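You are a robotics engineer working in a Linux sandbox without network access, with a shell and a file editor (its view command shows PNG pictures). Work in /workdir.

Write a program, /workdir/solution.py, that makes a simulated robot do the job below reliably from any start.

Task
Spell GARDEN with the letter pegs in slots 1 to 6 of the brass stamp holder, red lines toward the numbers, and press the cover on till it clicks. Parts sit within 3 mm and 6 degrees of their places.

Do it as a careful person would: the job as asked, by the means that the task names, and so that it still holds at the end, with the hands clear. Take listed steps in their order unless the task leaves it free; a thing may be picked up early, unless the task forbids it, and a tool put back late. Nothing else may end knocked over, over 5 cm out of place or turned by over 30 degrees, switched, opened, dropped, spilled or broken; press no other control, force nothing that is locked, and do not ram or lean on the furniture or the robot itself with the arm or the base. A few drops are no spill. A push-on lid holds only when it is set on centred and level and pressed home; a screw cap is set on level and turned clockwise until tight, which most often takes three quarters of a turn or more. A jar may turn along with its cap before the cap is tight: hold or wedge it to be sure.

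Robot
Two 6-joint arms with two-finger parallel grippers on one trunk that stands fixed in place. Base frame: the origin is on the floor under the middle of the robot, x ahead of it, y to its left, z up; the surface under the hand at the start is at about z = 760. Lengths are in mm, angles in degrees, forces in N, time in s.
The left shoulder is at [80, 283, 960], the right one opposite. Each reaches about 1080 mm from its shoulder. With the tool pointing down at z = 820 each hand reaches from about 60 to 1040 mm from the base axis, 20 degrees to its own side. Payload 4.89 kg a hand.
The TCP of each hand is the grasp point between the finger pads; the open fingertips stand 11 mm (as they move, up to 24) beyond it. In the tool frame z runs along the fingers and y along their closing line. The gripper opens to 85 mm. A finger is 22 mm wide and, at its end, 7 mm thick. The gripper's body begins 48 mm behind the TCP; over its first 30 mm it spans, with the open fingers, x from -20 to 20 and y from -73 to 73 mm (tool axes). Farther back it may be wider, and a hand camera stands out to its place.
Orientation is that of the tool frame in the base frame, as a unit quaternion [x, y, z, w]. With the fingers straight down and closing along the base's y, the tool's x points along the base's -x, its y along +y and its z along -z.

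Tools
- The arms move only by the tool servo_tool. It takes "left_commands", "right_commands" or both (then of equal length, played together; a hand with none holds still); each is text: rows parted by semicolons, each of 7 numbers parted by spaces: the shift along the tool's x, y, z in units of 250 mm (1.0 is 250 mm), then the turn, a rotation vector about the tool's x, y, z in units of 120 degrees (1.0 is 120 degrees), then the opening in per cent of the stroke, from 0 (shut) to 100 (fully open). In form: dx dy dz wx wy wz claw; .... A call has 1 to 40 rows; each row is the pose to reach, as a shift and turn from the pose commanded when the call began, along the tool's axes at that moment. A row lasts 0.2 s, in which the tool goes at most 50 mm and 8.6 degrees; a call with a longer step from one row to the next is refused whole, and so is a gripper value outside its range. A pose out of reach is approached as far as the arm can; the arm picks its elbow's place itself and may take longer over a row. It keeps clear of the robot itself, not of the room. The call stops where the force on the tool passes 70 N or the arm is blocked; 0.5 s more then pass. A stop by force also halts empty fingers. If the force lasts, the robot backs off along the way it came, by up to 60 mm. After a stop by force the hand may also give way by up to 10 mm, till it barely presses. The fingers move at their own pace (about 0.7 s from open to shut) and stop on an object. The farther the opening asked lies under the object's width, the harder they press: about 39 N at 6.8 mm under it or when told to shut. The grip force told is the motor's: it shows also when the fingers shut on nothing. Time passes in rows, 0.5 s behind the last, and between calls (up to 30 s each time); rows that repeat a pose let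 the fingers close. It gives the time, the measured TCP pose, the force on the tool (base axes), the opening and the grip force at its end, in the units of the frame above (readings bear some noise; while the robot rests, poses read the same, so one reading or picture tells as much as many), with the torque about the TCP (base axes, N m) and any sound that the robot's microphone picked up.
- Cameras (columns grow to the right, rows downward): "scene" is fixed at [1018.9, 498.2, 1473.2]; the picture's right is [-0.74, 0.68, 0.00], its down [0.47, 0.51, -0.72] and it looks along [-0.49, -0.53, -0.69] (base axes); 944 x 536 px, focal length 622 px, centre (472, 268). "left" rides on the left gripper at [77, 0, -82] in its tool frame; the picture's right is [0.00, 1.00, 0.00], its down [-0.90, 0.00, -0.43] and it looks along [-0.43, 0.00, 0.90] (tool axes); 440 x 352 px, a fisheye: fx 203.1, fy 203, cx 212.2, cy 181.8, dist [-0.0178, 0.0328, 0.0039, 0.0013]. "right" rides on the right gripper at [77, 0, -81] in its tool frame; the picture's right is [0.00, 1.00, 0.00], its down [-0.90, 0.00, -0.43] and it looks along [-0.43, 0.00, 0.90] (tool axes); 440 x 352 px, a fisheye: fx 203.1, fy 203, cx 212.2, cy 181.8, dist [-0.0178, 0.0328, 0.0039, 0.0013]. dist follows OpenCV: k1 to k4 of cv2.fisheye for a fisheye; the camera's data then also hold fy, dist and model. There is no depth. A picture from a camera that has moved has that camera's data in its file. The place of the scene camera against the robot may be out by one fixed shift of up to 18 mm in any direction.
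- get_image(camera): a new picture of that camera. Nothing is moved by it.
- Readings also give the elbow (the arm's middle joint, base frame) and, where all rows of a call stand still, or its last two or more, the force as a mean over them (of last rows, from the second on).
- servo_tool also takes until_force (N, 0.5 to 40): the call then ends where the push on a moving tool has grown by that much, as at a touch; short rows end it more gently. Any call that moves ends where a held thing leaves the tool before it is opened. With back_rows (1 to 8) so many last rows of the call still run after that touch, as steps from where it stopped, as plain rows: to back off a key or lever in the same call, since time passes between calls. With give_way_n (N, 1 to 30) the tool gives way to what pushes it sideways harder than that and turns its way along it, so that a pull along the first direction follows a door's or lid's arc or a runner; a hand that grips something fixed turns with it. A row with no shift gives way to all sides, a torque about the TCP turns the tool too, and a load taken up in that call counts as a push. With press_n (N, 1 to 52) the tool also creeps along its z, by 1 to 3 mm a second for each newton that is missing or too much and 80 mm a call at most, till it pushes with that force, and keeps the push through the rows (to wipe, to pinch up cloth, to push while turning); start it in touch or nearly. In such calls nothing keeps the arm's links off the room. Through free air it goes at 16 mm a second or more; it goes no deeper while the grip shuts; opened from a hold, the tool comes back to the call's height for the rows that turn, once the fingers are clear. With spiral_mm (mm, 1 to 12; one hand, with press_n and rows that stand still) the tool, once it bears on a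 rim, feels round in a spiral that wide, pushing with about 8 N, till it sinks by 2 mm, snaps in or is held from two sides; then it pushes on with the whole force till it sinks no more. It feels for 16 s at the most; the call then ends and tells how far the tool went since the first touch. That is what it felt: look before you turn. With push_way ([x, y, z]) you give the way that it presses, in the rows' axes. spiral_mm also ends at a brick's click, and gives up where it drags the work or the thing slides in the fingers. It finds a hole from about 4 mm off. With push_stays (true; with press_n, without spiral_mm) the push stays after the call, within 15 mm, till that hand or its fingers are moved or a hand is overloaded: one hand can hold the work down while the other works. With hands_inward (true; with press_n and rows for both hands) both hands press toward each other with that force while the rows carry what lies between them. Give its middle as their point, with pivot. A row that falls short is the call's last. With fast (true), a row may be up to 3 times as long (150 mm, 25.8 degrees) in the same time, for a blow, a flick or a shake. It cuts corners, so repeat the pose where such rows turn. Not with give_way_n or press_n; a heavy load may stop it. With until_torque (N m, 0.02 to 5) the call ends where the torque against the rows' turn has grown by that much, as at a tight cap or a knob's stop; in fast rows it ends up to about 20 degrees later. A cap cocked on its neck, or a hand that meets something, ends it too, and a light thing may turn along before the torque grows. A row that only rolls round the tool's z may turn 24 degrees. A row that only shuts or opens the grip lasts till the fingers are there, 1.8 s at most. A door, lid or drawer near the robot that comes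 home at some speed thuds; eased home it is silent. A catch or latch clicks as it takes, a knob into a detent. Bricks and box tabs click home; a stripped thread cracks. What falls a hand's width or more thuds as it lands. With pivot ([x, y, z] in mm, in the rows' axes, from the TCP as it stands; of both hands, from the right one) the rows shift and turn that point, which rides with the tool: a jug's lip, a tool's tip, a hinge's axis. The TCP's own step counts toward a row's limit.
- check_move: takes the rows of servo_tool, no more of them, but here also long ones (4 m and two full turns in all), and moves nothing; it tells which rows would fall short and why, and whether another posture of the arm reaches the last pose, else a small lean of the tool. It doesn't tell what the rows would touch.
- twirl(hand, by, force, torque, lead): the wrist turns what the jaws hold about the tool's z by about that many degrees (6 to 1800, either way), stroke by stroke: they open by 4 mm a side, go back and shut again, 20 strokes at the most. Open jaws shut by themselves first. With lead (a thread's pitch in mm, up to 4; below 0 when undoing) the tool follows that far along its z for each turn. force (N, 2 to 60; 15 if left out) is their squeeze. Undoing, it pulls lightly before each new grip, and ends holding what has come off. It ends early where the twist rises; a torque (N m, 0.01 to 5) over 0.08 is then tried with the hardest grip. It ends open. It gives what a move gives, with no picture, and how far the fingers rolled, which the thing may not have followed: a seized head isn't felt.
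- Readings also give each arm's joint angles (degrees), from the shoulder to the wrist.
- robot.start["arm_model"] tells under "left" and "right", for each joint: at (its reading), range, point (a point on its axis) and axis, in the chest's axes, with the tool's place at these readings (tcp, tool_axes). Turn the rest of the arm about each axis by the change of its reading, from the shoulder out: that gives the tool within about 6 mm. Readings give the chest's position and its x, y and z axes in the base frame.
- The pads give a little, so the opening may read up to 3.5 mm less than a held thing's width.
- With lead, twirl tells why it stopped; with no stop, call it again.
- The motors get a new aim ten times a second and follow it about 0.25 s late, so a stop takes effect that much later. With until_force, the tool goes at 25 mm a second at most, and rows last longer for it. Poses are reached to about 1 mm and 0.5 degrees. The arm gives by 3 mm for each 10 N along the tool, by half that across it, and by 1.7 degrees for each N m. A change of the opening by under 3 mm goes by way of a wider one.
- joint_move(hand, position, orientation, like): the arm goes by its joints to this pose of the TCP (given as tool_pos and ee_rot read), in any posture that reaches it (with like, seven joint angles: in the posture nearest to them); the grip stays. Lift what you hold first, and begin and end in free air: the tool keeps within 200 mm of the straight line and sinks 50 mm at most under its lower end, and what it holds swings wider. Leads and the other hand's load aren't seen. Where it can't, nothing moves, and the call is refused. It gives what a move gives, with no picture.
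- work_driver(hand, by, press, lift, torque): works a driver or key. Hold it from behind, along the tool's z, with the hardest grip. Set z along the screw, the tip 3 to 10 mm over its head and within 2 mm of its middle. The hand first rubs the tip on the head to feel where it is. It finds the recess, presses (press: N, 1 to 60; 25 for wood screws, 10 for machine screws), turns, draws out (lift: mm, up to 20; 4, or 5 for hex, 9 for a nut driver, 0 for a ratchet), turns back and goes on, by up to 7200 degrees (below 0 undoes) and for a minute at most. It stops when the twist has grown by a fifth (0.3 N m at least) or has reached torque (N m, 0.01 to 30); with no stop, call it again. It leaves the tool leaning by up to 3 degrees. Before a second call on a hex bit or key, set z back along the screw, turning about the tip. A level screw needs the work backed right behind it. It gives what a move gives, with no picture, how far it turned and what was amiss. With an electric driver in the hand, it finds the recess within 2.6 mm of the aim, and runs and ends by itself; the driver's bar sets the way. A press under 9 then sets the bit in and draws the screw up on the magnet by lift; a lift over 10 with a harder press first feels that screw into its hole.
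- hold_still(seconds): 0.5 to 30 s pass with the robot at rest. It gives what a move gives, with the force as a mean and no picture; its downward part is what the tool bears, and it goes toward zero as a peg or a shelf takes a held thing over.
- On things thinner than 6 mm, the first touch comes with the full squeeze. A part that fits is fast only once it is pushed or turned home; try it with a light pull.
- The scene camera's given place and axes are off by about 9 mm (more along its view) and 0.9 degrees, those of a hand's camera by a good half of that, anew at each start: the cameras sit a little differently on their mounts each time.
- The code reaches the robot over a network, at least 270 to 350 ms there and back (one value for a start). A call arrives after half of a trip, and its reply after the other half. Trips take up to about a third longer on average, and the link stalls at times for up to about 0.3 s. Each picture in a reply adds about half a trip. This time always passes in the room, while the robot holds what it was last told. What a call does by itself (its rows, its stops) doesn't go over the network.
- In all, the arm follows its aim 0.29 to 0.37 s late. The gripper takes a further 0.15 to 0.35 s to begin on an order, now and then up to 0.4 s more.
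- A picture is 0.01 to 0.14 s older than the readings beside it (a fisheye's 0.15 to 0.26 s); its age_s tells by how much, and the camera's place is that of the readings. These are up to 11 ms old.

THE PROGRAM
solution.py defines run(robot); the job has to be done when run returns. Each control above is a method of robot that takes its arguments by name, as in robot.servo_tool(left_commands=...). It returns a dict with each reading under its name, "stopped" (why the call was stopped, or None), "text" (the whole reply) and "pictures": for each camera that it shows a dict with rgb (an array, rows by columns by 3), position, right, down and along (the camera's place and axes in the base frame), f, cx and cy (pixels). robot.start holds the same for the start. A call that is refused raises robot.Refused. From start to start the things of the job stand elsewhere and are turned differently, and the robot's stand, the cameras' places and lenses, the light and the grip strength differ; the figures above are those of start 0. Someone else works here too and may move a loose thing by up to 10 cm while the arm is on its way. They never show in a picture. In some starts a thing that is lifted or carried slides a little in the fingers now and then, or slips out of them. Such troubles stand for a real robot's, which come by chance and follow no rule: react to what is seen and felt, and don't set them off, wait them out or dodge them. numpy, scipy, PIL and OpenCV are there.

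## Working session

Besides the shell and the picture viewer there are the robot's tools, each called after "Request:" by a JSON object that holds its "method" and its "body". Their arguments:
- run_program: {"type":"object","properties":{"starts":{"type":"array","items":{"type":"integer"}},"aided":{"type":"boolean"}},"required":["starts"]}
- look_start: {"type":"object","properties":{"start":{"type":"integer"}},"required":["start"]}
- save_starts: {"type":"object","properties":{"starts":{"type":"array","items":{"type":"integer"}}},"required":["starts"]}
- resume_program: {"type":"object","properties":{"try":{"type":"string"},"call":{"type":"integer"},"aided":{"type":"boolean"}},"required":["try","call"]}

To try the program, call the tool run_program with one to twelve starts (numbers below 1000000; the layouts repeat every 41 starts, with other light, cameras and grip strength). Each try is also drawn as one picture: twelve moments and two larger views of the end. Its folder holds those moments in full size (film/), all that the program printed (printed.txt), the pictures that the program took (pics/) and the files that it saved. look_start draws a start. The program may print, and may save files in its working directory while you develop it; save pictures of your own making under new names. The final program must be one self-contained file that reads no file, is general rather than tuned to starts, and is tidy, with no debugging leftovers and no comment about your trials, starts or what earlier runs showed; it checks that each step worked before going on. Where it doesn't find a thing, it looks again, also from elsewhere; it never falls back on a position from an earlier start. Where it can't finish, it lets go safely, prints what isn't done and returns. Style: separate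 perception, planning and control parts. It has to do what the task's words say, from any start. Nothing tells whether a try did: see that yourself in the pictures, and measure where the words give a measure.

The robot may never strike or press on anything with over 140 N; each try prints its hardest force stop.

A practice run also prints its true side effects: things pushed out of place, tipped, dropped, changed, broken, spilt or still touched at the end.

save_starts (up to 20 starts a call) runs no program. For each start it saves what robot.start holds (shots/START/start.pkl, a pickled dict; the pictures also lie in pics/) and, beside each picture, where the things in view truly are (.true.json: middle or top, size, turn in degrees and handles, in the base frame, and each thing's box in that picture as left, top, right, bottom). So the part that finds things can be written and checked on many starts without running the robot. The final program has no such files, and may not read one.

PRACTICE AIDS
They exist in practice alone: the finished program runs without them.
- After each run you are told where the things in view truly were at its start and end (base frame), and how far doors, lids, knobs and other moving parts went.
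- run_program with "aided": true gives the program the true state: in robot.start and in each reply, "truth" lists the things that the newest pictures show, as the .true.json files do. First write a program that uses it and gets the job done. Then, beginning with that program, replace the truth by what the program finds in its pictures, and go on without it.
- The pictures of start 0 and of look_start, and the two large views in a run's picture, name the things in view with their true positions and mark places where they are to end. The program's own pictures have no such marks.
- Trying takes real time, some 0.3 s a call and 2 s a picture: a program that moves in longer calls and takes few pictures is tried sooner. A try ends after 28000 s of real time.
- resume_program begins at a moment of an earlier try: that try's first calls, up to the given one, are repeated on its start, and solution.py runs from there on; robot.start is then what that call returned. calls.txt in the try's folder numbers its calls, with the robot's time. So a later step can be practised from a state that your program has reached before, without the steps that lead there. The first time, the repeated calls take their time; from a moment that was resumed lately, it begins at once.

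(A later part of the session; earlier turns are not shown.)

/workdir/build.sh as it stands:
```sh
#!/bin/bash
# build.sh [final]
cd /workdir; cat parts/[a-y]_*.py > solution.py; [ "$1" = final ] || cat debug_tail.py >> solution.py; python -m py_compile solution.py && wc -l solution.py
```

View /workdir/tmp/a.png

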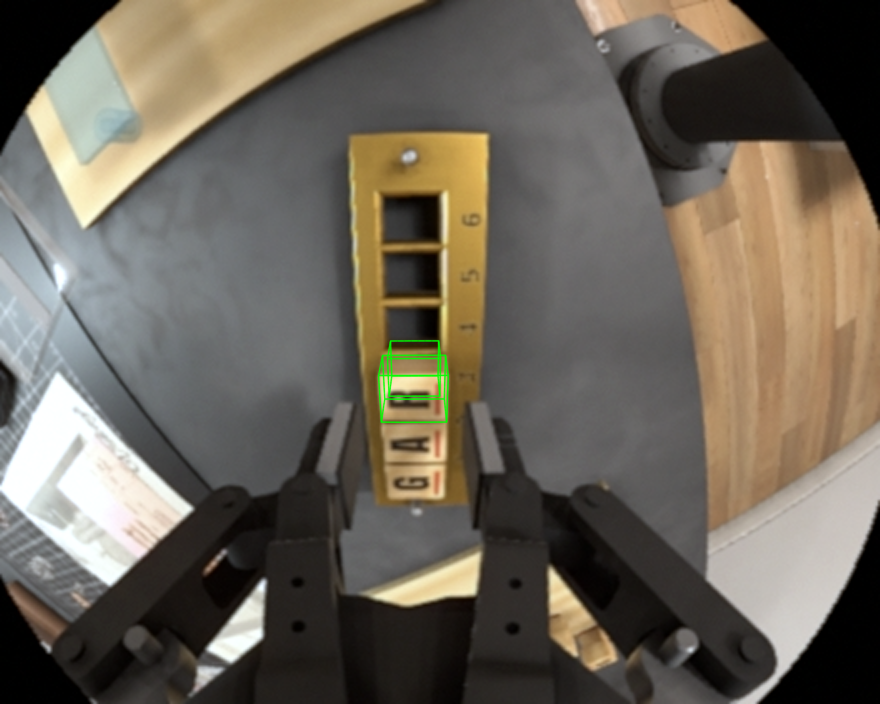

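```bash
cd /workdir && cat parts/a_geometry.py parts/b_shapes.py; sed -n 140,275p parts/c_views.py
```

```text
"""Spell GARDEN with letter pegs in the brass stamp holder and press the cover on.

Lengths are in mm, angles in degrees, forces in N. The parts of this file: geometry, shapes
of the things, perception, planning, control, and the job that ties them together.
"""
import itertools
from dataclasses import dataclass
from functools import cached_property, lru_cache

import cv2
import numpy as np
from scipy.spatial.transform import Rotation

WORD = "GARDEN"


# ======================================================================================
# Geometry
# ======================================================================================

UP = np.array([0.0, 0.0, 1.0])
DOWN = np.diag([-1.0, 1.0, -1.0])


def rot(vector):
    """The rotation matrix of a rotation vector."""
    return cv2.Rodrigues(np.radians(np.asarray(vector, float)))[0]


def rot_z(angle):
    return rot([0, 0, angle])


def turn_of(R):
    """The rotation vector of a rotation matrix."""
    return Rotation.from_matrix(R).as_rotvec(degrees=True)


def norm(v):
    return np.linalg.norm(v, axis=-1)


def unit(v):
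    return v / (norm(v)[..., None] + 1e-9)


def wrap(angle):
    return (angle + 180.0) % 360.0 - 180.0


def heading(v):
    return np.degrees(np.arctan2(v[1], v[0]))


def grid(*axes):
    """All combinations of the given coordinates, one point a row."""
    return np.stack(np.meshgrid(*axes, indexing="ij"), -1).reshape(-1, len(axes)).astype(float)


class Pose:
    """A rigid placement; calling it maps points from its own frame to the outer one."""

    def __init__(self, p=(0, 0, 0), R=None):
        self.p = np.array(p, float)
        self.R = np.eye(3) if R is None else np.array(R, float)

    def __matmul__(self, other):
        return Pose(self(other.p), self.R @ other.R)

    def __call__(self, points):
        return np.asarray(points, float) @ self.R.T + self.p

    def inv(self):
        return Pose(-self.p @ self.R, self.R.T)

    def shifted(self, shift):
        return Pose(self.p + shift, self.R)

    def at_height(self, z):
        return Pose([self.p[0], self.p[1], z], self.R)

    def nudged(self, step):
        """Shifted by step[:3] and turned about its own origin by step[3:], in outer axes."""
        return Pose(self.p + step[:3], rot(step[3:]) @ self.R)

    def apart(self, other):
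        """Distance and angle to another pose."""
        return norm(self.p - other.p), norm(turn_of(self.R @ other.R.T))

    @property
    def yaw(self):
        return heading(self.R[:, 0])


def is_at(pose, goal, distance=2.5, angle=5.0):
    return bool(np.all(np.array(pose.apart(goal)) <= [distance, angle]))


class Boxes:
    """A solid made of oriented boxes."""

    def __init__(self, centres, axes, halves):
        self.centres, self.axes, self.halves = centres, axes, halves

    @staticmethod
    def spanning(*spans):
        """Boxes along the axes, each given as (x0, x1, y0, y1, z0, z1)."""
        spans = np.array(spans, float).reshape(-1, 3, 2)
        return Boxes(spans.mean(2), np.tile(np.eye(3), (len(spans), 1, 1)), np.ptp(spans, axis=2) / 2)

    def __add__(self, other):
        return Boxes(np.r_[self.centres, other.centres], np.r_[self.axes, other.axes],
                     np.r_[self.halves, other.halves])

    def __getitem__(self, which):
        return Boxes(self.centres[which], self.axes[which], self.halves[which])

    def at(self, pose):
        return Boxes(pose(self.centres), self.axes @ pose.R.T, self.halves)

    def grown(self, margin):
        return Boxes(self.centres, self.axes, self.halves + margin)

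    @property
    def corners(self):
        return self.centres[:, None] + (grid(*[(-1, 1)] * 3) * self.halves[:, None]) @ self.axes

    def gap(self, other, enough=30.0):
        """The least separation from another solid, capped; below zero where they overlap."""
        offsets = other.centres - self.centres[:, None]
        i, j = np.nonzero(norm(offsets) < norm(self.halves)[:, None] + norm(other.halves) + enough)
        a, b = self.axes[i], other.axes[j]
        ways = np.concatenate([a, b, unit(np.cross(a[:, :, None], b[:, None]).reshape(-1, 9, 3))], 1)
        extents = np.concatenate([a * self.halves[i, :, None], b * other.halves[j, :, None]], 1)
        gaps = np.abs(ways @ offsets[i, j, :, None])[..., 0] - np.abs(ways @ extents.transpose(0, 2, 1)).sum(2)
        return np.where(norm(ways) > 0.9, gaps, -np.inf).max(1).min(initial=enough)

    def hold(self, point):
        return (np.abs(self.axes @ (point - self.centres)[..., None])[..., 0] < self.halves).all(1).any()

    def hide(self, eye, points):
        """For each point: does the solid lie between it and the eye?"""
        ways = points - eye
        hidden = np.zeros(ways.shape[:-1], bool)
        for centre, axes, half in zip(self.centres, self.axes, self.halves):
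            enter, leave = 0.0, 1.0
            for axis, extent in zip(axes, half):
                speed = 1 / (ways @ axis + 1e-9)
                middle, span = (centre - eye) @ axis * speed, extent * np.abs(speed)
                enter, leave = np.maximum(enter, middle - span), np.minimum(leave, middle + span)
            hidden |= enter < leave
        return hidden


NOTHING = Boxes.spanning()


# ======================================================================================
# Shapes of the things and of the hand
# ======================================================================================

NOMINAL_TABLE = 760.0
BOARD_HEIGHT = 8.0

# Peg: origin in the middle of the letter face, x the way of reading, z out of the face.
PEG_LENGTH, HEAD_LENGTH = 37.0, 18.0
HEAD_SIZE = (21.0, 26.0)
PEG = Boxes.spanning((-10.5, 10.5, -13, 13, -HEAD_LENGTH, 0), (-9, 9, -11, 11, -PEG_LENGTH, -HEAD_LENGTH))
PEG_MIDDLE = np.array([0.0, 0.0, -PEG_LENGTH / 2])
RED_LINE = np.array([0.0, -9.5, 0.0])
RED_STRIPE = Boxes.spanning((-7, 7, -10.5, -8.5, -1, 0))
RED_FOOT = np.array([0.0, 0.0, -PEG_LENGTH])
GLYPH_MIDDLE, GLYPH_HEIGHT, GLYPH_STROKE = 1.95, 15.9, 2.6
GLYPHS = {
    "G": [[(2.4, 3.9), (2.2, 5.6), (1.2, 6.7), (-1.3, 6.7), (-2.4, 5.2), (-2.4, -5.2), (-1.5, -6.8), (1.2, -6.8),
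           (2.3, -5.3)], [(2.3, -8), (2.3, -0.2), (1.4, -0.2)]],
    "A": [[(-2.8, -8), (-1.1, 8)], [(2.8, -8), (1.1, 8)], [(-2, -4.2), (2, -4.2)]],
    "R": [[(-2.4, -8), (-2.4, 8)], [(-2.4, 6.8), (1.4, 6.8), (2.3, 5.7), (2.3, 2.5), (1.1, 0.8), (-2.4, 0.8)],
          [(1.1, 0.8), (2.2, -1.4), (2.3, -8)]],
    "D": [[(-2.4, -8), (-2.4, 8)], [(-2.4, 6.9), (0.8, 6.9), (2.4, 5.2), (2.4, -5), (0.8, -6.9), (-2.4, -6.9)]],
    "E": [[(-1.8, -8), (-1.8, 8)], [(-1.8, 6.8), (1.8, 6.8)], [(-1.8, 0.3), (1.3, 0.3)], [(-1.8, -6.8), (1.8, -6.8)]],
    "N": [[(-2.6, -8), (-2.6, 8)], [(-2.3, 8), (2.3, -8)], [(2.6, -8), (2.6, 8)]],
    "S": [[(2.3, 4.6), (2, 5.9), (0.8, 6.8), (-0.9, 6.8), (-2.1, 5.6), (-2.2, 3), (2.2, -2), (2.3, -5.3), (1.2, -6.8),
           (-1, -6.8), (-2.3, -5.5), (-2.3, -3.4)]],
    "T": [[(-2.3, 6.7), (2.3, 6.7)], [(0, 6.7), (0, -8)]],
    "B": [[(-2.5, -8), (-2.5, 8)], [(-2.5, 6.9), (1, 6.9), (2.2, 5.8), (2.1, 2.7), (1.1, 0.9), (-2.5, 0.9)],
          [(1.1, 0.9), (2.5, -1.5), (2.5, -5.3), (0.9, -6.9), (-2.5, -6.9)]],
}

# Holder: origin on the top face in the middle of the slots, x from slot 1 to 6, numbers at -y.
HOLDER_HEIGHT, SLOT_PITCH, SEATED_HEIGHT = 20.0, 22.0, 18.0
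HOLDER = Boxes.spanning((-88, 88, -28, 22, -HOLDER_HEIGHT, 0), (-81, -74, -3.5, 3.5, 0, 15), (74, 81, -3.5, 3.5, 0, 15))

# Cover: origin on the top of the plate under the knob, x along the plate.
PLATE_HEIGHT, KNOB_RADIUS, FOOT_RADIUS = 24.0, 12.0, 6.5
KNOB_RINGS = [(11.8, 12.5), (11.8, 22.0), (9.0, 24.8), (0.0, 26.0)]  # radius and height
KNOB, FEET = np.array([0.0, 0.0, 16.5]), grid((-77.5, 77.5), [0], [-19])
COVER = Boxes.spanning((-87, 87, -17, 17, -4, 0), (-12, 12, -12, 12, 0, 26),
                       (-84, -71, -6.5, 6.5, -PLATE_HEIGHT, -4), (71, 84, -6.5, 6.5, -PLATE_HEIGHT, -4))


def seat(slot):
    """The pose of a seated peg in the holder's frame; slots count from 0."""
    return Pose([(slot - 2.5) * SLOT_PITCH, 0, SEATED_HEIGHT])


def fingertip(opening):
    """How far the fingertips stand beyond the TCP: the fingers swing on links."""
    return np.sqrt(57.5 ** 2 - (opening / 2 - 5.5) ** 2) - 33.0


@lru_cache(maxsize=None)
def hand(opening):
    """The gripper with its camera in the tool frame; the first four boxes are the fingers."""
    tip, pad = fingertip(opening), opening / 2
    fingers = [(-11, 11, pad, pad + 7.5, tip - 40, tip), (-8, 8, pad + 7, pad + 14, tip - 40, tip - 6)]
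    links = [(-20, 20, pad, pad + 33, tip - 62, tip - 38)]
    mirrored = [(x0, x1, s * y0, s * y1, z0, z1) for x0, x1, y0, y1, z0, z1 in fingers + links for s in (-1, 1)]
    return Boxes.spanning(*mirrored, (-20, 20, -73, 73, -90, -48), (-38, 38, -45, 45, -230, -78),
                          (-56, -28, -20, 20, -112, -72), (30, 95, -16, 16, -112, -66))
    near = point + grid((-12, 12), (-12, 12), [0])
    return sorted((view for view in views if view.shows(near).all()), key=lambda view: view.grain(point))[:count]


class Outline:
    """Points on a thing's edges, and the rule by which an edge shows in a picture.

    Each point has a tangent and the normals of the two faces that meet there. contrast
    rates the step between the colours just inside and just outside the edge.
    """

    def __init__(self, edges, spacing, contrast, rim_only=False, solid=NOTHING):
        rows = []
        for a, b, one, two in np.array(edges, float):
            count = max(1, round(norm(b - a) / spacing))
            rows += [(a + (b - a) * (i + 1) / (count + 1), unit(b - a), one, two) for i in range(count)]
        self.points, self.tangents, self.one, self.two = np.array(rows).transpose(1, 0, 2)
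        self.contrast, self.rim_only, self.solid = contrast, rim_only, solid.grown(-0.3)

    def marks(self, view, pose, reach, screens=NOTHING):
        """Look across each visible edge point for the edge, up to reach pixels away."""
        eye = pose.inv()(view.eye.p)
        one, two = (np.sum((eye - self.points) * normal, 1) > 0 for normal in (self.one, self.two))
        seen = (one ^ two if self.rim_only else one | two) & ~self.solid.hide(eye, self.points)
        seen &= view.shows(pose(self.points), screens + view.gripper.grown(2.0).at(view.tool))
        points, tangents = self.points[seen], self.tangents[seen]
        outward = np.where(one[:, None], self.two, self.one)[seen]
        pixels = view.project(pose(points))
        along = view.project(pose(points + tangents)) - pixels
        across = unit(along[:, ::-1] * [1, -1])
        across *= np.sign(np.sum(across * (view.project(pose(points + outward)) - pixels), 1))[:, None]
        steps = np.arange(-reach - 1.75, reach + 1.76, 0.25)
        places = pixels[:, None] + steps[:, None] * across[:, None]
        colours = np.mean([sample(view.rgb, places + k * along[:, None]) for k in (-1.5, 0, 1.5)], 0)
        rating, steps = self.contrast(colours[:, :-6], colours[:, 6:]), steps[3:-3]
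        best = (rating * (1 - 0.5 * (steps / (reach + 1)) ** 2)).argmax(1)
        peak = rating[np.arange(len(best)), best]
        weight = np.clip(rating - 0.7 * peak[:, None], 0, None) * (np.abs(steps - steps[best, None]) < 1.3)
        offset = weight @ steps / (weight.sum(1) + 1e-6)
        found = (peak > 4) & (np.abs(steps[best]) <= reach)
        return Marks(view, points, pixels + offset[:, None] * across, across, found * ramp(peak, 0, 20))


@dataclass
class Marks:
    """Edge points of a shape and the pixels at which a view shows them."""
    view: View
    points: np.ndarray
    pixels: np.ndarray
    across: np.ndarray
    weight: np.ndarray

    def misses(self, pose, mount=None):
        return np.sum((self.view.project(pose(self.points), mount) - self.pixels) * self.across, 1)

    def __call__(self, pose, mount=None):
        return self.misses(pose, mount) * self.weight / 0.5

    def hits(self, pose):
        return (self.weight > 0) & (np.abs(self.misses(pose)) < 1.0)


def box_edges(solid):
    """The edges of upright boxes, each as (start, end, normal, normal)."""
    edges = []
    for centre, half in zip(solid.centres, solid.halves):
        for k, (s, t) in itertools.product(range(3), grid((-1, 1), (-1, 1))):
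            along, one, two = np.roll(np.eye(3), k, 0) * [[1], [s], [t]]
            middle = centre + (one + two) * half
            edges.append((middle - along * half, middle + along * half, one, two))
    return edges


def settle(residuals, spread, step):
    """Improve a step so that it zeroes the residuals, outliers aside; spread is its likely size."""
    free = np.diag(spread)[np.flatnonzero(spread)]
    x, here = np.linalg.lstsq(free.T, step, rcond=None)[0], residuals(step)
    if not here.any():
        return step
    J = np.transpose([(residuals(step + 0.02 * way) - here) / 0.02 for way in free])
    change = np.zeros(len(free))
    for _ in range(12):
        left = here + J @ change
        weight = 1 / (1 + (left / max(1.0, 2 * np.median(np.abs(left[here != 0])))) ** 2)
        change = -np.linalg.solve(J.T * weight @ J + np.eye(len(free)), J.T * weight @ here + x)
    return step + change @ free


def fit(pose, spread, reaches, measure):
    """Move a pose to agree with the terms that measure(pose, reach) gives, in ever narrower bands.

    spread is the likely error of the pose: three shifts and three turns, in its own axes.
    """
    def moved(step):
        return pose @ Pose().nudged(step)

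    step = np.zeros(6)
    for reach in reaches:
        terms = measure(moved(step), reach)
        step = settle(lambda s: np.concatenate([term(moved(s)) for term in terms]), spread, step)
    return moved(step)


def agreement(outline, views, pose, screens=NOTHING):
    """The share of the visible edge points that lie on edges in the pictures."""
    hits = np.concatenate([outline.marks(view, pose, 2.0, screens).hits(pose) for view in views])
    return hits.sum() / max(len(hits), 20)


def best_match(points, *cues):
    """The level pose that suits all cues best, up to a half turn, and how well.

    A cue is a layer over the points and a pattern, a function of the thing's own x and y.
    """
    ticks = np.arange(-100, 100.1, points[1, 0, 0] - points[0, 0, 0])
    x, y = np.meshgrid(ticks, ticks, indexing="ij")
    scores = []
    for yaw in np.radians(np.arange(0, 180, 3)):
        u, v = x * np.cos(yaw) + y * np.sin(yaw), y * np.cos(yaw) - x * np.sin(yaw)
        scores.append(np.prod([cv2.filter2D(np.float32(layer), -1, np.float32(pattern(u, v))).clip(0)
                               for layer, pattern in cues], 0))
    turn, row, column = np.unravel_index(np.argmax(scores), np.shape(scores))
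    return Pose(points[row, column], rot_z(3 * turn)), scores[turn][row, column] ** (1 / len(cues))


def patch(inside, outside):
    """A pattern that averages over one region and takes off the average over another."""
    return inside / inside.sum() - outside / outside.sum()


def within(u, v, half_u, half_v):
    return (np.abs(u) < half_u) & (np.abs(v) < half_v)
```

```bash
cd /workdir && cat parts/d_holder.py parts/g_control.py
```

```text
# ======================================================================================
# Perception: the holder, the cameras' mounts, the cover, the bare table
# ======================================================================================

def top_face_edges(x0, x1, y0, y1, z, hole=False):
    """The four sides of a level rectangle, facing out of a face or into a hole."""
    corners = np.array([(x0, y0, z), (x1, y0, z), (x1, y1, z), (x0, y1, z)], float)
    outward = np.array([(0, -1, 0), (1, 0, 0), (0, 1, 0), (-1, 0, 0)]) * (-1 if hole else 1)
    return [(corners[i], corners[(i + 1) % 4], UP, outward[i]) for i in range(4)]


def brighter_inside(inner, outer):
    return (inner - outer) @ np.float32([0.5, 0.5, 0])


SLOT_HALF, SLOT_LIP = (9.5, 11.4), -1.0
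SLOT_PLACES = [seat(slot).p[0] for slot in range(len(WORD))]
HOLDER_BODY = Outline(top_face_edges(-88, 88, -25, 25, 0), 4.0, brighter_inside)


@lru_cache(maxsize=None)
def holder_outline(filled, only_across=False):
    edges = top_face_edges(-88, 88, -28, 22, 0)
    for slot, x in enumerate(SLOT_PLACES):
        if slot not in filled:
            edges += top_face_edges(x - SLOT_HALF[0], x + SLOT_HALF[0], -SLOT_HALF[1], SLOT_HALF[1], SLOT_LIP, True)
    heads = sum((PEG.at(seat(slot))[:1] for slot in filled), NOTHING)
    return Outline(edges[1::2] if only_across else edges, 5.0, brighter_inside, solid=heads.grown(np.array([0, 6, 0])))


def spot_holder(view, table, filled=()):
    """A rough pose of the holder's body in one view, up to a half turn, and how well it suits."""
    points = view.level_patch(table + HOLDER_HEIGHT)
    rgb, seen = view.colours_at(points)
    brass = ramp(tint(rgb, YELLOWNESS), 0.1, 0.5) * seen
    light = (ramp(rgb[..., 0] / (blurred(rgb[..., 0], 8) + 10), 0.4, 1.2) - 0.75) * seen

    def body(u, v):
        return patch(within(u, v, 88, 25), within(u, v, 98, 35) & ~within(u, v, 90, 27))

    def slots(u, v):
        return patch(within(u, v, 88, 25) & ~within(u, v, 67, 16), within(u, v, 65, 9))

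    return best_match(points, (brass, body)) if filled else best_match(points, (brass, body), (light, slots))


def both_ways(body):
    """The two poses of the holder that have this body."""
    return [body @ Pose(R=rot_z(turn)) @ Pose([0, 3, 0]) for turn in (0, 180)]


def fit_outline(outline, views, pose, spread, reaches, screens=NOTHING):
    return fit(pose, spread, reaches, lambda at, reach: [outline.marks(view, at, reach, screens) for view in views])


def calibrate(camera, views, bodies, table):
    """Set a camera's mount from its views of the empty holder and the rough body found in each.

    Gives the holder's pose and the least share of its edge points that agree in a view.
    """
    spread = np.array([5, 5, 6, 0.6, 0.6, 0.6, 20, 20, 1.5, 0, 0, 5])

    def adjust(outline, origin, starts, step):
        for reach in (3, 3, 2, 2):
            marks = [outline.marks(view, start, reach) for view, start in zip(views, starts)]
            step = settle(lambda s: np.concatenate([m(origin.nudged(s[6:]), camera.given_mount.nudged(s[:6]))
                                                    for m in marks]), spread, step)
            camera.mount, starts = camera.given_mount.nudged(step[:6]), [origin.nudged(step[6:])] * len(views)
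        return min(agreement(outline, [view], starts[0]) for view in views), starts[0], step

    level = bodies[0].at_height(table + HOLDER_HEIGHT)
    bodies = [body @ Pose(R=rot_z(180 * (abs(wrap(body.yaw - level.yaw)) > 90))) for body in bodies]
    bodies = [fit_outline(HOLDER_BODY, [view], body, [6, 6, 8, 0, 0, 3], (10, 6, 3, 2))
              for view, body in zip(views, bodies)]
    _, body, step = adjust(HOLDER_BODY, level, bodies, np.zeros(12))
    holder = max(both_ways(body), key=lambda pose: agreement(holder_outline(()), views, pose))
    step = np.r_[step[:6], 0, 0, step[8], 0, 0, 0]
    share, holder, _ = adjust(holder_outline(()), holder.at_height(level.p[2]), [holder] * len(views), step)
    return holder, share


def bluer_inside(inner, outer):
    """The clear plate lets a part of what lies behind it through and adds a pale blue of its own."""
    own = inner - 0.35 * outer
    veiled = ramp(tint(own, BLUENESS), -0.1, -0.02) * ramp(own[..., 1] / (inner[..., 1] + 10), 0.2, 0.4)
    return veiled * norm(inner - outer) * ramp(tint(inner, BLUENESS) - tint(outer, BLUENESS), -0.005, 0.03)


def browner_inside(inner, outer):
    return norm(inner - outer) * ramp(tint(inner, REDNESS) - tint(outer, REDNESS), -0.01, 0.02)


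PLATE_OUTLINE = Outline(box_edges(COVER[:1]), 4.0, bluer_inside, rim_only=True, solid=COVER[1:2].grown(1.0))


def knob_outline(view, cover):
    """The rim of the knob's head as the view sees it."""
    sight = unit(cover.inv()(view.eye.p) - KNOB)
    side, edges = unit(np.cross(sight, [1, 0.01, 0])), []
    for way in (rot(sight * angle) @ side for angle in range(0, 360, 15)):
        if way[2] > -0.6:
            point = max((np.r_[radius * unit(way[:2]), height] for radius, height in KNOB_RINGS), key=way.dot)
            edges.append((point - np.cross(sight, way), point + np.cross(sight, way), sight, way))
    return Outline(edges, 4.0, browner_inside, solid=COVER[:1])


def fit_cover(views, pose, spread, reaches=(6, 4, 2, 2)):
    """The cover's pose fitted to the views, and the shares of the plate's and the knob's edge points that agree."""
    def measure(at, reach):
        return [outline.marks(view, at, reach) for view in views for outline in (PLATE_OUTLINE, knob_outline(view, at))]

    pose = fit(pose, spread, reaches, measure)
    knob = np.concatenate([knob_outline(view, pose).marks(view, pose, 2.0).hits(pose) for view in views])
    return pose, agreement(PLATE_OUTLINE, views, pose), knob.sum() / max(len(knob), 12)


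def refine_cover(views, pose):
    """Fit a cover that may lie rolled about its length, and rate the fit; on its feet it has no roll."""
    pose, plate, knob = fit_cover(views, pose, [4, 4, 4, 12, 3, 2], (6, 6, 4, 2, 2))
    roll = heading(pose.R[2, [2, 1]])
    if abs(roll) < 9:
        pose, plate, knob = fit_cover(views, pose @ Pose(R=rot([-roll, 0, 0])), [3, 3, 3, 0, 3, 2])
    return pose, np.sqrt(plate * knob)


def find_held_cover(view, expected):
    """The pose of the held cover, which may have turned on its knob; None if the view doesn't show it."""
    starts = (expected @ Pose(R=rot_z(turn)) for turn in (0, -3, 3, -6, 6, -10, 10))
    pose, plate, _ = max((fit_cover([view], start, [1, 1.5, 1, 0, 1.5, 3], (3, 2, 2)) for start in starts),
                         key=lambda fitted: fitted[1] + fitted[2] / 4)
    return pose if plate > 0.45 else None


def spot_cover(view, table, roll):
    """A rough pose of the cover in one view, on its feet or rolled onto a side, and how well it suits."""
    attitude = Pose(R=rot([roll, 0, 0]))
    _, knob_aside, knob_above = attitude(KNOB)
    points = view.level_patch(table + BOARD_HEIGHT / 2 - COVER.at(attitude).corners[..., 2].min())
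    rgb, seen = view.colours_at(points)
    blue = (ramp(tint(rgb, BLUENESS), 0.0, 0.1) + ramp(tint(rgb, BLUENESS), -0.15, 0.0) - 1) * seen
    rgb, seen = view.colours_at(points + knob_above * UP)
    brown = ramp(tint(rgb, REDNESS), 0.01, 0.07) * ramp(tint(rgb, WARMTH), 0.08, 0.2) * seen

    def plate(u, v):
        inside = within(u, v, 85, 4 if roll else 15) & (np.abs(u) > 18)
        return patch(inside, within(u, v, 97, 27) & ~within(u, v, 90, 20))

    def knob(u, v):
        away = np.hypot(u, v - knob_aside)
        return patch(away < 11, np.abs(away - 21) < 4)

    pose, score = best_match(points, (blue, plate), (brown, knob))
    return pose @ attitude, score


def cover_guesses(views, table):
    """Rough poses of the cover, from the best matches in the single views."""
    spotted = [(*spot_cover(view, table, roll), view, roll) for view in views for roll in (0, 90, -90)]
    for pose, score, view, roll in sorted(spotted, key=lambda entry: -entry[1])[:9]:
        for more in (-28, 0, 28) if roll else (0,):
            if score > 0.15:
                yield fit_cover([view], pose @ Pose(R=rot([more, 0, 0])), [8, 8, 3, 0, 0, 3])[0]


def find_cover(views, table, expected=None, least_rating=0.4):
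    """The cover's pose, if the views show it so well."""
    starts = itertools.chain([expected] if expected else [], cover_guesses(views, table))
    fits = [refine_cover(best_views(views, start.p, 4) or views, start) for start in starts]
    fits = [(pose, rating) for pose, rating in fits
            if rating > least_rating and -15 < COVER.at(pose).corners[..., 2].min() - table < 40]
    return max(fits, key=lambda fitted: fitted[1])[0] if fits else None


def even_spots(views, table):
    """Places where the table or a board is flat and plain for some way around."""
    disc = np.array([point for point in grid(*[range(-27, 28, 3)] * 2, [0]) if norm(point) < 28])
    spots = []
    for spot in grid(range(540, 741, 20), range(-540, 601, 20), [table]):
        steepness = [np.percentile(norm(sample(view.slopes, view.project(spot + disc))), 98)
                     for view in best_views(views, spot, 2) if view.shows(spot + disc).all()]
        if min(steepness, default=1.0) < 0.045:
            spots.append(spot)
    return spots


# ======================================================================================
# Control
# ======================================================================================

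class Trouble(Exception):
    """A step did not come out as planned; place is where things may lie otherwise than known."""

    def __init__(self, message, place=None):
        super().__init__(message)
        self.place = place


class Arm:
    """One arm. aim is the pose last commanded, to which the rows of the next call refer."""

    def __init__(self, robot, side):
        self.robot, self.side, self.reading = robot, side, robot.start
        self.kinematics = Kinematics(robot.start, side)
        self.camera = Camera(robot.start["pictures"][side], self.pose)
        self.aim, self.opening, self.grip = self.pose, FULL_OPENING, None
        self.sounds, self.losses = [], []

    def read(self, name):
        return self.reading[f"{self.side}_{name}"]

    @property
    def pose(self):
        return Pose(self.read("tool_pos"), Rotation.from_quat(self.read("ee_rot")).as_matrix())

    def play(self, poses, **options):
        """Run one call through these poses; True if it was stopped."""
        steps = [self.aim.inv() @ pose for pose in poses]
        rows = [np.r_[step.p / 250, turn_of(step.R) / 120, 100 * self.opening / FULL_OPENING] for step in steps]
        text = "; ".join(" ".join(f"{value:.7f}" for value in row) for row in rows)
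        try:
            self.reading = self.robot.servo_tool(**{f"{self.side}_commands": text}, **options)
        except self.robot.Refused as refusal:
            raise Trouble(f"the {self.side} arm refused a move: {refusal}") from refusal
        self.sounds += [text for text in self.reading["text"].splitlines() if text.startswith("heard")]
        stopped = bool(self.reading["stopped"])
        self.aim = self.pose if stopped or norm(self.pose.p - poses[-1].p) > 15 else poses[-1]
        if self.grip and self.read("grip_width") < self.grip.width - 6:
            self.losses.append(self.pose.p)
            self.open(self.grip.width)
            raise Trouble(f"the {self.side} hand lost what it held", self.pose.p)
        return stopped

    def travel(self, goal, height):
        """Go to a pose in free air by way of this height."""
        start = self.aim
        height = 0.0 if is_at(start, goal, 12, 6) else height
        legs = [(start.at_height(max(height, start.p[2])), 14.0), (goal.at_height(max(height, goal.p[2])), 45.0),
                (goal, 25.0)]
        legs = [leg for leg, before in zip(legs, [start, legs[0][0], legs[1][0]]) if max(leg[0].apart(before)) > 0.01]
        poses = self.kinematics.route(start, np.array(self.read("joint angles"))[self.kinematics.used], legs)
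        if poses is None:
            raise Trouble(f"the {self.side} arm has no way to {goal.p.round()}")
        poses.append(goal)
        for first in range(0, len(poses), 21):
            if self.play(poses[first:first + 21]):
                raise Trouble(f"the {self.side} arm was stopped: {self.reading['stopped']}")
        if not is_at(self.pose, goal, 12, 4):
            raise Trouble(f"the {self.side} arm fell short of {goal.p.round()}")
        self.trim(0.4 + 0.4 * ramp(norm(goal.p - start.p), 50, 300))

    def trim(self, share):
        """Rows are relative, so that small errors add up: draw the aim toward the measured pose."""
        self.aim = self.aim.nudged(share * np.r_[self.pose.p - self.aim.p, 0.5 * turn_of(self.pose.R @ self.aim.R.T)])

    def feel(self, legs, force):
        """Go slowly along legs (end, step) until the push grows by force; True at such a touch."""
        poses = [self.aim]
        for end, step in legs:
            poses += line(poses[-1], end, step)
        touched = self.play(poses[1:], until_force=force)
        if touched:
            way = unit(poses[-1].p - poses[-2].p)
            on_line = poses[-1].shifted(way * ((self.pose.p - poses[-1].p) @ way))
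            self.aim = on_line if norm(on_line.p - self.pose.p) < 4 else self.pose
        elif norm(np.array(self.read("contact_force"))) < 2.5:
            self.trim(0.5)
        return touched

    def search(self, force, width):
        """Press along the fingers and feel round in a spiral until what is held sinks in."""
        self.play([self.aim] * 3, press_n=force, spiral_mm=width)
        self.aim = self.pose

    def open(self, opening):
        self.grip, self.opening = None, opening
        self.play([self.aim])

    def close_on(self, grip, tool):
        """Shut the fingers on a thing for this grip, which asks for the given tool pose; False if none is there."""
        self.open(grip.width - 12)
        width = self.read("grip_width")
        if width > grip.width - 6:
            along_pads = (tool.inv() @ self.pose).p * [1, 0, 1]
            self.grip = Grip(grip.solid, grip.tool @ Pose(along_pads), width)
        return self.grip is not None

    def photograph(self):
        picture = self.robot.get_image(camera=self.side)["pictures"][self.side]
        return View(picture["rgb"], self.camera, self.pose, self.read("grip_width"))
```

```bash
cd /workdir && sed -n 1,12p parts/f_planning.py; sed -n 60,370p parts/f_planning.py
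```

```text
# ======================================================================================
# Planning: what is known, paths, reach, grips
# ======================================================================================

SAFE_HEIGHT = 60.0     # nothing in the working area stands higher above the table
TRAVEL_HEIGHT = 122.0  # at this height of the TCP the hand and its load clear all that
FULL_OPENING = 85.0


class Scene:


def line(a, b, step, long_way=False):
    """Tool poses from a to b, each within one row's reach of the one before."""
    (lean_a, yaw_a), (lean_b, yaw_b) = lean_and_yaw(a.R), lean_and_yaw(b.R)
    spin = wrap(yaw_b - yaw_a)
    spin -= 360.0 * np.sign(spin) * long_way
    count = int(np.ceil(max(norm(b.p - a.p) / step, (abs(spin) + norm(lean_b - lean_a)) / 8.3, 1)))
    return [Pose(a.p + t * (b.p - a.p), rot(lean_a + t * (lean_b - lean_a)) @ tool_turn(yaw_a + t * spin))
            for t in np.arange(1, count + 1) / count]


class Kinematics:
    """The joints of one arm, from the robot's own model."""

    def __init__(self, start, side):
        model = start["arm_model"][side]
        chest = Pose(start["chest position"], np.transpose(start["chest axes"]))
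        self.used = [i for i, (low, high) in enumerate(model["range"]) if high > low]
        self.zero = np.array(model["at"])[self.used]
        self.low, self.high = np.array(model["range"])[self.used].T
        self.points = chest(np.array(model["point"])[self.used])
        self.axes = unit(np.array(model["axis"])[self.used] @ chest.R.T)
        self.tool = chest @ Pose(model["tcp"], np.transpose(model["tool_axes"]))
        self.base = self.points[0]

    def forward(self, q):
        link, points, axes = Pose(), [], []
        for point, axis, angle in zip(self.points, self.axes, q - self.zero):
            points.append(link(point))
            axes.append(link.R @ axis)
            R = rot(axis * angle)
            link = link @ Pose(point - R @ point, R)
        return link @ self.tool, np.array(points), np.array(axes)

    def solve(self, goal, q):
        """Joint angles near q that put the tool at the goal, or None."""
        for _ in range(20):
            tool, points, axes = self.forward(q)
            error = np.r_[goal.p - tool.p, 300.0 * np.radians(turn_of(goal.R @ tool.R.T))]
            if norm(error) < 0.5:
                return q
            J = np.hstack([np.cross(axes, tool.p - points), 300.0 * axes]).T
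            step = np.degrees(np.linalg.solve(J.T @ J + 25.0 * np.eye(len(q)), J.T @ error))
            q = q + step / max(1.0, np.abs(step).max() / 20.0)
        return None

    def within_limits(self, q, margin):
        return q is not None and np.all(q > self.low + margin) and np.all(q < self.high - margin)

    def reaches(self, goal, table):
        """Can the tool take this pose with travel to spare in each joint and the wrist above the things?"""
        q = self.zero.copy()
        q[0] += self.axes[0, 2] * wrap(heading(goal.p - self.base) - heading(self.tool.p - self.base))
        q[-1] += self.axes[-1, 2] * wrap(lean_and_yaw(goal.R)[1] - lean_and_yaw(self.forward(q)[0].R)[1])
        q = self.solve(goal, q)
        if q is None:
            return False
        q[-1] = wrap(q[-1])
        return self.within_limits(q, 9.0) and self.forward(q)[1][3:5, 2].min() > table + SAFE_HEIGHT + 65

    def follow(self, poses, q):
        for pose in poses:
            q = self.solve(pose, q)
            if not self.within_limits(q, 1.0):
                return None
        return q

    def route(self, pose, q, legs):
        """Poses along legs (end, step), turning the way round that the wrist allows; None if it can't."""
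        poses = []
        for end, step in legs:
            ways = ((way, self.follow(way, q)) for way in (line(pose, end, step, long) for long in (False, True)))
            way, q = next((option for option in ways if option[1] is not None), (None, None))
            if way is None:
                return None
            poses, pose = poses + way + [end], end
        return poses


@dataclass(eq=False)
class Grip:
    """A way to hold a thing: the tool's pose in the thing's frame, and the width between the pads."""
    solid: Boxes
    tool: Pose
    width: float
    cost: float = 0.0


@dataclass
class Pickup:
    """A grip that one arm can take on a thing where it lies, coming in with this opening."""
    side: str
    grip: Grip
    opening: float
    cost: float


def head_grip(turn, tilt, depth, offset=0.0, cost=0.0):
    """A grip on a peg's head, with the fingertips depth beyond its middle and offset along its x."""
    R, width = tool_turn(turn, tilt), HEAD_SIZE[turn % 180 == 0]
    return Grip(PEG, Pose([offset, 0, -HEAD_LENGTH / 2] + R[:, 2] * (depth - fingertip(width)), R), width, cost)


def end_grip(roll, side, depth, offset):
    """A grip on both ends of a peg, with the fingertips depth beyond its axis and offset across it."""
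    R = rot_z(roll) @ rot([90 * side, 0, 0])
    return Grip(PEG, Pose(PEG_MIDDLE + R @ [offset, 0, depth - fingertip(PEG_LENGTH)], R), PEG_LENGTH,
                2.0 + abs(offset) / 6 - depth / 6)


def cover_grip(turn, tilt, depth, part=KNOB, radius=KNOB_RADIUS, cost=0.0):
    """A grip on a round part of the cover, with the fingertips depth beyond its middle."""
    R, width = tool_turn(turn, tilt), 2 * radius
    return Grip(COVER, Pose(part + R[:, 2] * (depth - fingertip(width)), R), width, cost)


def free_side(slot, filled):
    """The way along the row, +1 or -1, that leads off a seated neighbour; 0 if there is none."""
    return (slot - 1 in filled) - (slot + 1 in filled)


def setting_grips(slot, filled):
    """Grips to set a peg with: fingers beside the row, off a seated neighbour, camera over the empty slots."""
    offset = 2.0 * free_side(slot, filled)
    return [head_grip(180, 0, 2, offset), head_grip(0, 0, 2, offset, cost=1.0)]


PLAIN_GRIPS = [head_grip(turn, 0, 2) for turn in range(0, 360, 90)]
TURNING_GRIPS = [head_grip(turn, tilt, depth, cost=-depth / 6) for turn in range(0, 360, 90)
                 for tilt in range(-165, 181, 15) for depth in (0, -3)]
END_GRIPS = [end_grip(roll, side, depth, offset) for roll in range(0, 360, 30) for side in (-1, 1)
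             for depth in (0, -3) for offset in (0, -7, 7)]
KNOB_GRIPS = [cover_grip(turn, 0, 9.5) for turn in (90, 270)]
TILTED_KNOB_GRIPS = [cover_grip(turn, tilt, 6) for turn in (90, 270) for tilt in (*range(-90, 91, 15), -66, 66)]
FOOT_GRIPS = [cover_grip(turn, tilt, 7, foot, FOOT_RADIUS, cost=2.0) for foot in FEET for turn in (90, 270)
              for tilt in (-120, -105, -90, 90, 105, 120)]
RELEASE_LEANS = {0: 0, 90: 1, 105: 1}  # lean at which a thing may be let go: the quarter turns it then lacks


def quarter_turns(R):
    """How many quarter turns a thing with this attitude lacks to stand upright."""
    return 0 if R[2, 2] > 0.985 else 1 if R[2, 2] > -0.6 else 2


def resting(solid, R, spot):
    """The pose in which a solid with this attitude rests with its middle over the spot."""
    corners = solid.at(Pose(R=R)).corners.reshape(-1, 3)
    return Pose(spot - np.r_[corners.mean(0)[:2], corners[:, 2].min()], R)


class Planner:
    """Chooses arms, grips and places for what the scene holds."""

    def __init__(self, scene, kinematics):
        self.scene, self.kinematics, self.failed = scene, kinematics, []

    def reaches(self, side, tool):
        """Can the arm take this pose, and the one above it from which it travels?"""
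        above = tool.at_height(max(tool.p[2], self.scene.table + TRAVEL_HEIGHT))
        return all(self.kinematics[side].reaches(pose, self.scene.table) for pose in (above, tool))

    def approach(self, tool, opening):
        """The tool drawn back along its fingers until the hand is above everything."""
        back = self.scene.shortfall(hand(opening).at(tool)) / -tool.R[2, 2]
        return tool @ Pose([0, 0, -max(back, 25.0)])

    def room(self, tool, opening, obstacles=NOTHING):
        """The hand's clearance in this pose and on its way in; all but the fingers keep well off the table."""
        heights = hand(opening).at(tool).corners[..., 2].min(1) - self.scene.table
        room = min(heights[:4].min(), heights[4:].min() - 17)
        for back in (0, 12, 30, 55):
            solid = hand(opening).at(tool @ Pose([0, 0, -back]))
            room = min(room, solid[:4].gap(obstacles), solid[4:].gap(obstacles) - 4)
        return room

    def pickups(self, pose, grips, obstacles, least_room):
        """The ways to pick up a thing, the best first."""
        found = []
        for grip in grips:
            tool = pose @ grip.tool
            lean = norm(lean_and_yaw(tool.R)[0])
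            if lean > 55 or abs(tool.R[2, 1]) > 0.45:
                continue
            room, opening = max((min(self.room(tool, grip.width + play, obstacles), play / 2), grip.width + play)
                                for play in (7, 12))
            if room < least_room:
                continue
            tried = sum(is_at(tool, other, 12, 20) for other in self.failed)
            cost = grip.cost + lean / 40 + 0.6 * (6 - room) + 4 * tried
            found += [Pickup(side, grip, opening, cost + norm(tool.p - arm.base) / 300)
                      for side, arm in self.kinematics.items()
                      if self.reaches(side, tool) and self.reaches(side, self.approach(tool, opening))]
        return sorted(found, key=lambda pickup: pickup.cost)

    def delivery(self, pose, grips, goal, obstacles, least_room=2.0):
        """A pickup with which the thing can go straight to its goal, or None."""
        return next((pickup for pickup in self.pickups(pose, grips, obstacles, least_room)
                     if self.reaches(pickup.side, goal @ pickup.grip.tool)), None)

    def releases(self, grip, lacking):
        """Tilts of the tool at which a thing in this grip can be let go to lack so many quarter turns."""
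        for tilt in sorted(range(-45, 61, 15), key=abs):
            R = tool_turn(0, tilt) @ grip.tool.R.T
            lean = np.degrees(np.arccos(np.clip(R[2, 2], -1, 1)))
            if RELEASE_LEANS.get(15 * round(lean / 15)) == lacking and np.abs(R[2]).max() > 0.95:
                if self.room(resting(grip.solid, R, self.scene.table * UP) @ grip.tool, grip.width + 10) > 3:
                    yield tilt

    def places(self, side, grip, tilt, tool, obstacles):
        """Poses in which an arm can put down what it holds, the handiest from this tool pose first."""
        yaw = lean_and_yaw(tool.R)[1]
        middle = np.mean([arm.base for arm in self.kinematics.values()], 0)

        def effort(spot):
            return norm(spot - tool.p) / 250 + norm(spot - middle) / 150 + max(0.0, 600 - spot[0]) / 40

        taken = []
        for spot in sorted(self.scene.spots, key=effort):
            free = Boxes.spanning((-1, 1, -1, 1, 0, 30)).at(Pose(spot)).gap(obstacles, 45.0) >= 45
            if free and len(taken) < 14 and all(norm(spot - other) > 50 for other in taken):
                taken.append(spot)
        poses = [resting(grip.solid, tool_turn(yaw + spin, tilt) @ grip.tool.R.T, spot)
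                 for spot in taken for spin in sorted(range(-150, 181, 30), key=abs)]
        for pose in sorted(poses, key=lambda pose: not self.scene.even_under(grip.solid.at(pose))):
            there, solid = pose @ grip.tool, grip.solid.at(pose)
            if (np.abs(solid.corners[..., 0] - 640).max() < 120 and solid.gap(obstacles) > 12
                    and self.room(there, grip.width + 10, obstacles) > 3
                    and self.reaches(side, there) and self.reaches(side, self.approach(there, grip.width + 10))):
                yield pose

    def refuges(self, side, grip, tool):
        """Poses in which to put down something that can't be brought to its goal."""
        tilt = next(itertools.chain(self.releases(grip, 0), self.releases(grip, 1)), 0)
        return self.places(side, grip, tilt, tool, self.scene.solids())

    def workable(self, pose, grips, goal, obstacles):
        """Could a peg let go in this pose be brought to its goal, or else be stood up, with the next grip?"""
        if quarter_turns(pose.R) == 0:
            return self.delivery(pose, grips, goal, obstacles)
        axis = unit(np.cross(UP, pose.R[:, 2]))
        flat = resting(PEG, rot(axis * np.degrees(np.arcsin(pose.R[2, 2]))) @ pose.R,
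                       np.r_[pose(PEG_MIDDLE)[:2], self.scene.table])
        return self.pickups(flat, self.standing_grips[PEG], obstacles, 3.0)

    @cached_property
    def standing_grips(self):
        """For a peg and for the cover: the grips from which it can be let go upright."""
        return {grips[0].solid: [grip for grip in grips if list(self.releases(grip, 0))]
                for grips in (TURNING_GRIPS, TILTED_KNOB_GRIPS)}

    def relay(self, pose, pickups, lacking, obstacles, suits):
        """One of these pickups, and places that suit to put the thing down from it; None if there is none."""
        ways = [(pickup, tilt) for pickup in pickups for tilt in self.releases(pickup.grip, lacking)]
        for pickup, tilt in sorted(ways, key=lambda way: way[0].cost + abs(way[1]) / 60)[:6]:
            places = filter(suits, self.places(pickup.side, pickup.grip, tilt, pose @ pickup.grip.tool, obstacles))
            first = next(places, None)
            if first:
                return pickup, itertools.chain([first], places)
        return None

    def regrip(self, peg, grips, goal):
        """A relay that brings a peg nearer to a goal that asks for these grips."""
        obstacles = self.scene.solids(peg)
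        for least_room in (2.5, 0.5, -2.0):
            pickups = self.pickups(peg.pose, TURNING_GRIPS + END_GRIPS, obstacles, least_room)
            for lacking in range(min(quarter_turns(peg.pose.R), 1) + 1):
                plan = self.relay(peg.pose, pickups, lacking, obstacles,
                                  lambda pose: self.workable(pose, grips, goal, obstacles))
                if plan:
                    return plan
        return None

    def cover_delivery(self, cover):
        """A pickup with which a cover in this pose can go straight on, and its place on the holder; or None."""
        holder, obstacles = self.scene.holder, self.scene.solids(self.scene.cover)
        turns = sorted((0, 180), key=lambda turn: abs(wrap(holder.yaw + turn - cover.yaw)))
        for place in (Pose(PLATE_HEIGHT * UP, rot_z(turn)) for turn in turns if cover.R[2, 2] > 0.95):
            pickup = self.delivery(cover, KNOB_GRIPS, holder @ place, obstacles, -1.0)
            if pickup:
                return pickup, place
        return None

    def cover_relay(self):
        """A relay that stands the cover where it can be put on from, or else lays it where it can be stood up."""
        cover, obstacles = self.scene.cover, self.scene.solids(self.scene.cover)
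        pickups = self.pickups(cover, TILTED_KNOB_GRIPS + FOOT_GRIPS, obstacles, -1.0)

        def lies_handy(pose):
            return pose.R[2, 2] < -0.1 and self.pickups(pose, self.standing_grips[COVER], obstacles, 0.5)

        return (self.relay(cover, pickups, 0, obstacles, self.cover_delivery)
                or self.relay(cover, pickups, 1, obstacles, lies_handy))

    def viewpoint(self, side, mount, target, distance, yaw, tilt):
        """A tool pose from which the camera looks at the target, drawn in to where the arm reaches."""
        R = tool_turn(yaw, tilt)
        tool = Pose(target - R @ mount([0, -0.15 * distance, 0.99 * distance]), R)
        tool = tool.shifted(self.scene.shortfall(hand(FULL_OPENING).at(tool)) * UP)
        inward = unit((self.kinematics[side].base - tool.p) * [1, 1, 0])
        return next((pose for pose in (tool.shifted(inward * pull) for pull in range(0, 130, 15))
                     if self.reaches(side, pose)), None)
```

```bash
cd /workdir && ./build.sh final && rm -rf tmp/parts_034 && cp -r parts tmp/parts_034 && cp solution.py tmp/solution_034.py && awk 'length>120' solution.py | wc -l; grep -n -i -E "truth|pickle|open\(\"|debug|todo|trial" solution.py; python -m pyflakes solution.py 2>&1 | head; md5sum solution.py
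```

```text
1979 solution.py
0
python3.13: No module named pyflakes
7e952ccd7c65a2c8f0ba683cdba447c0  solution.py
```

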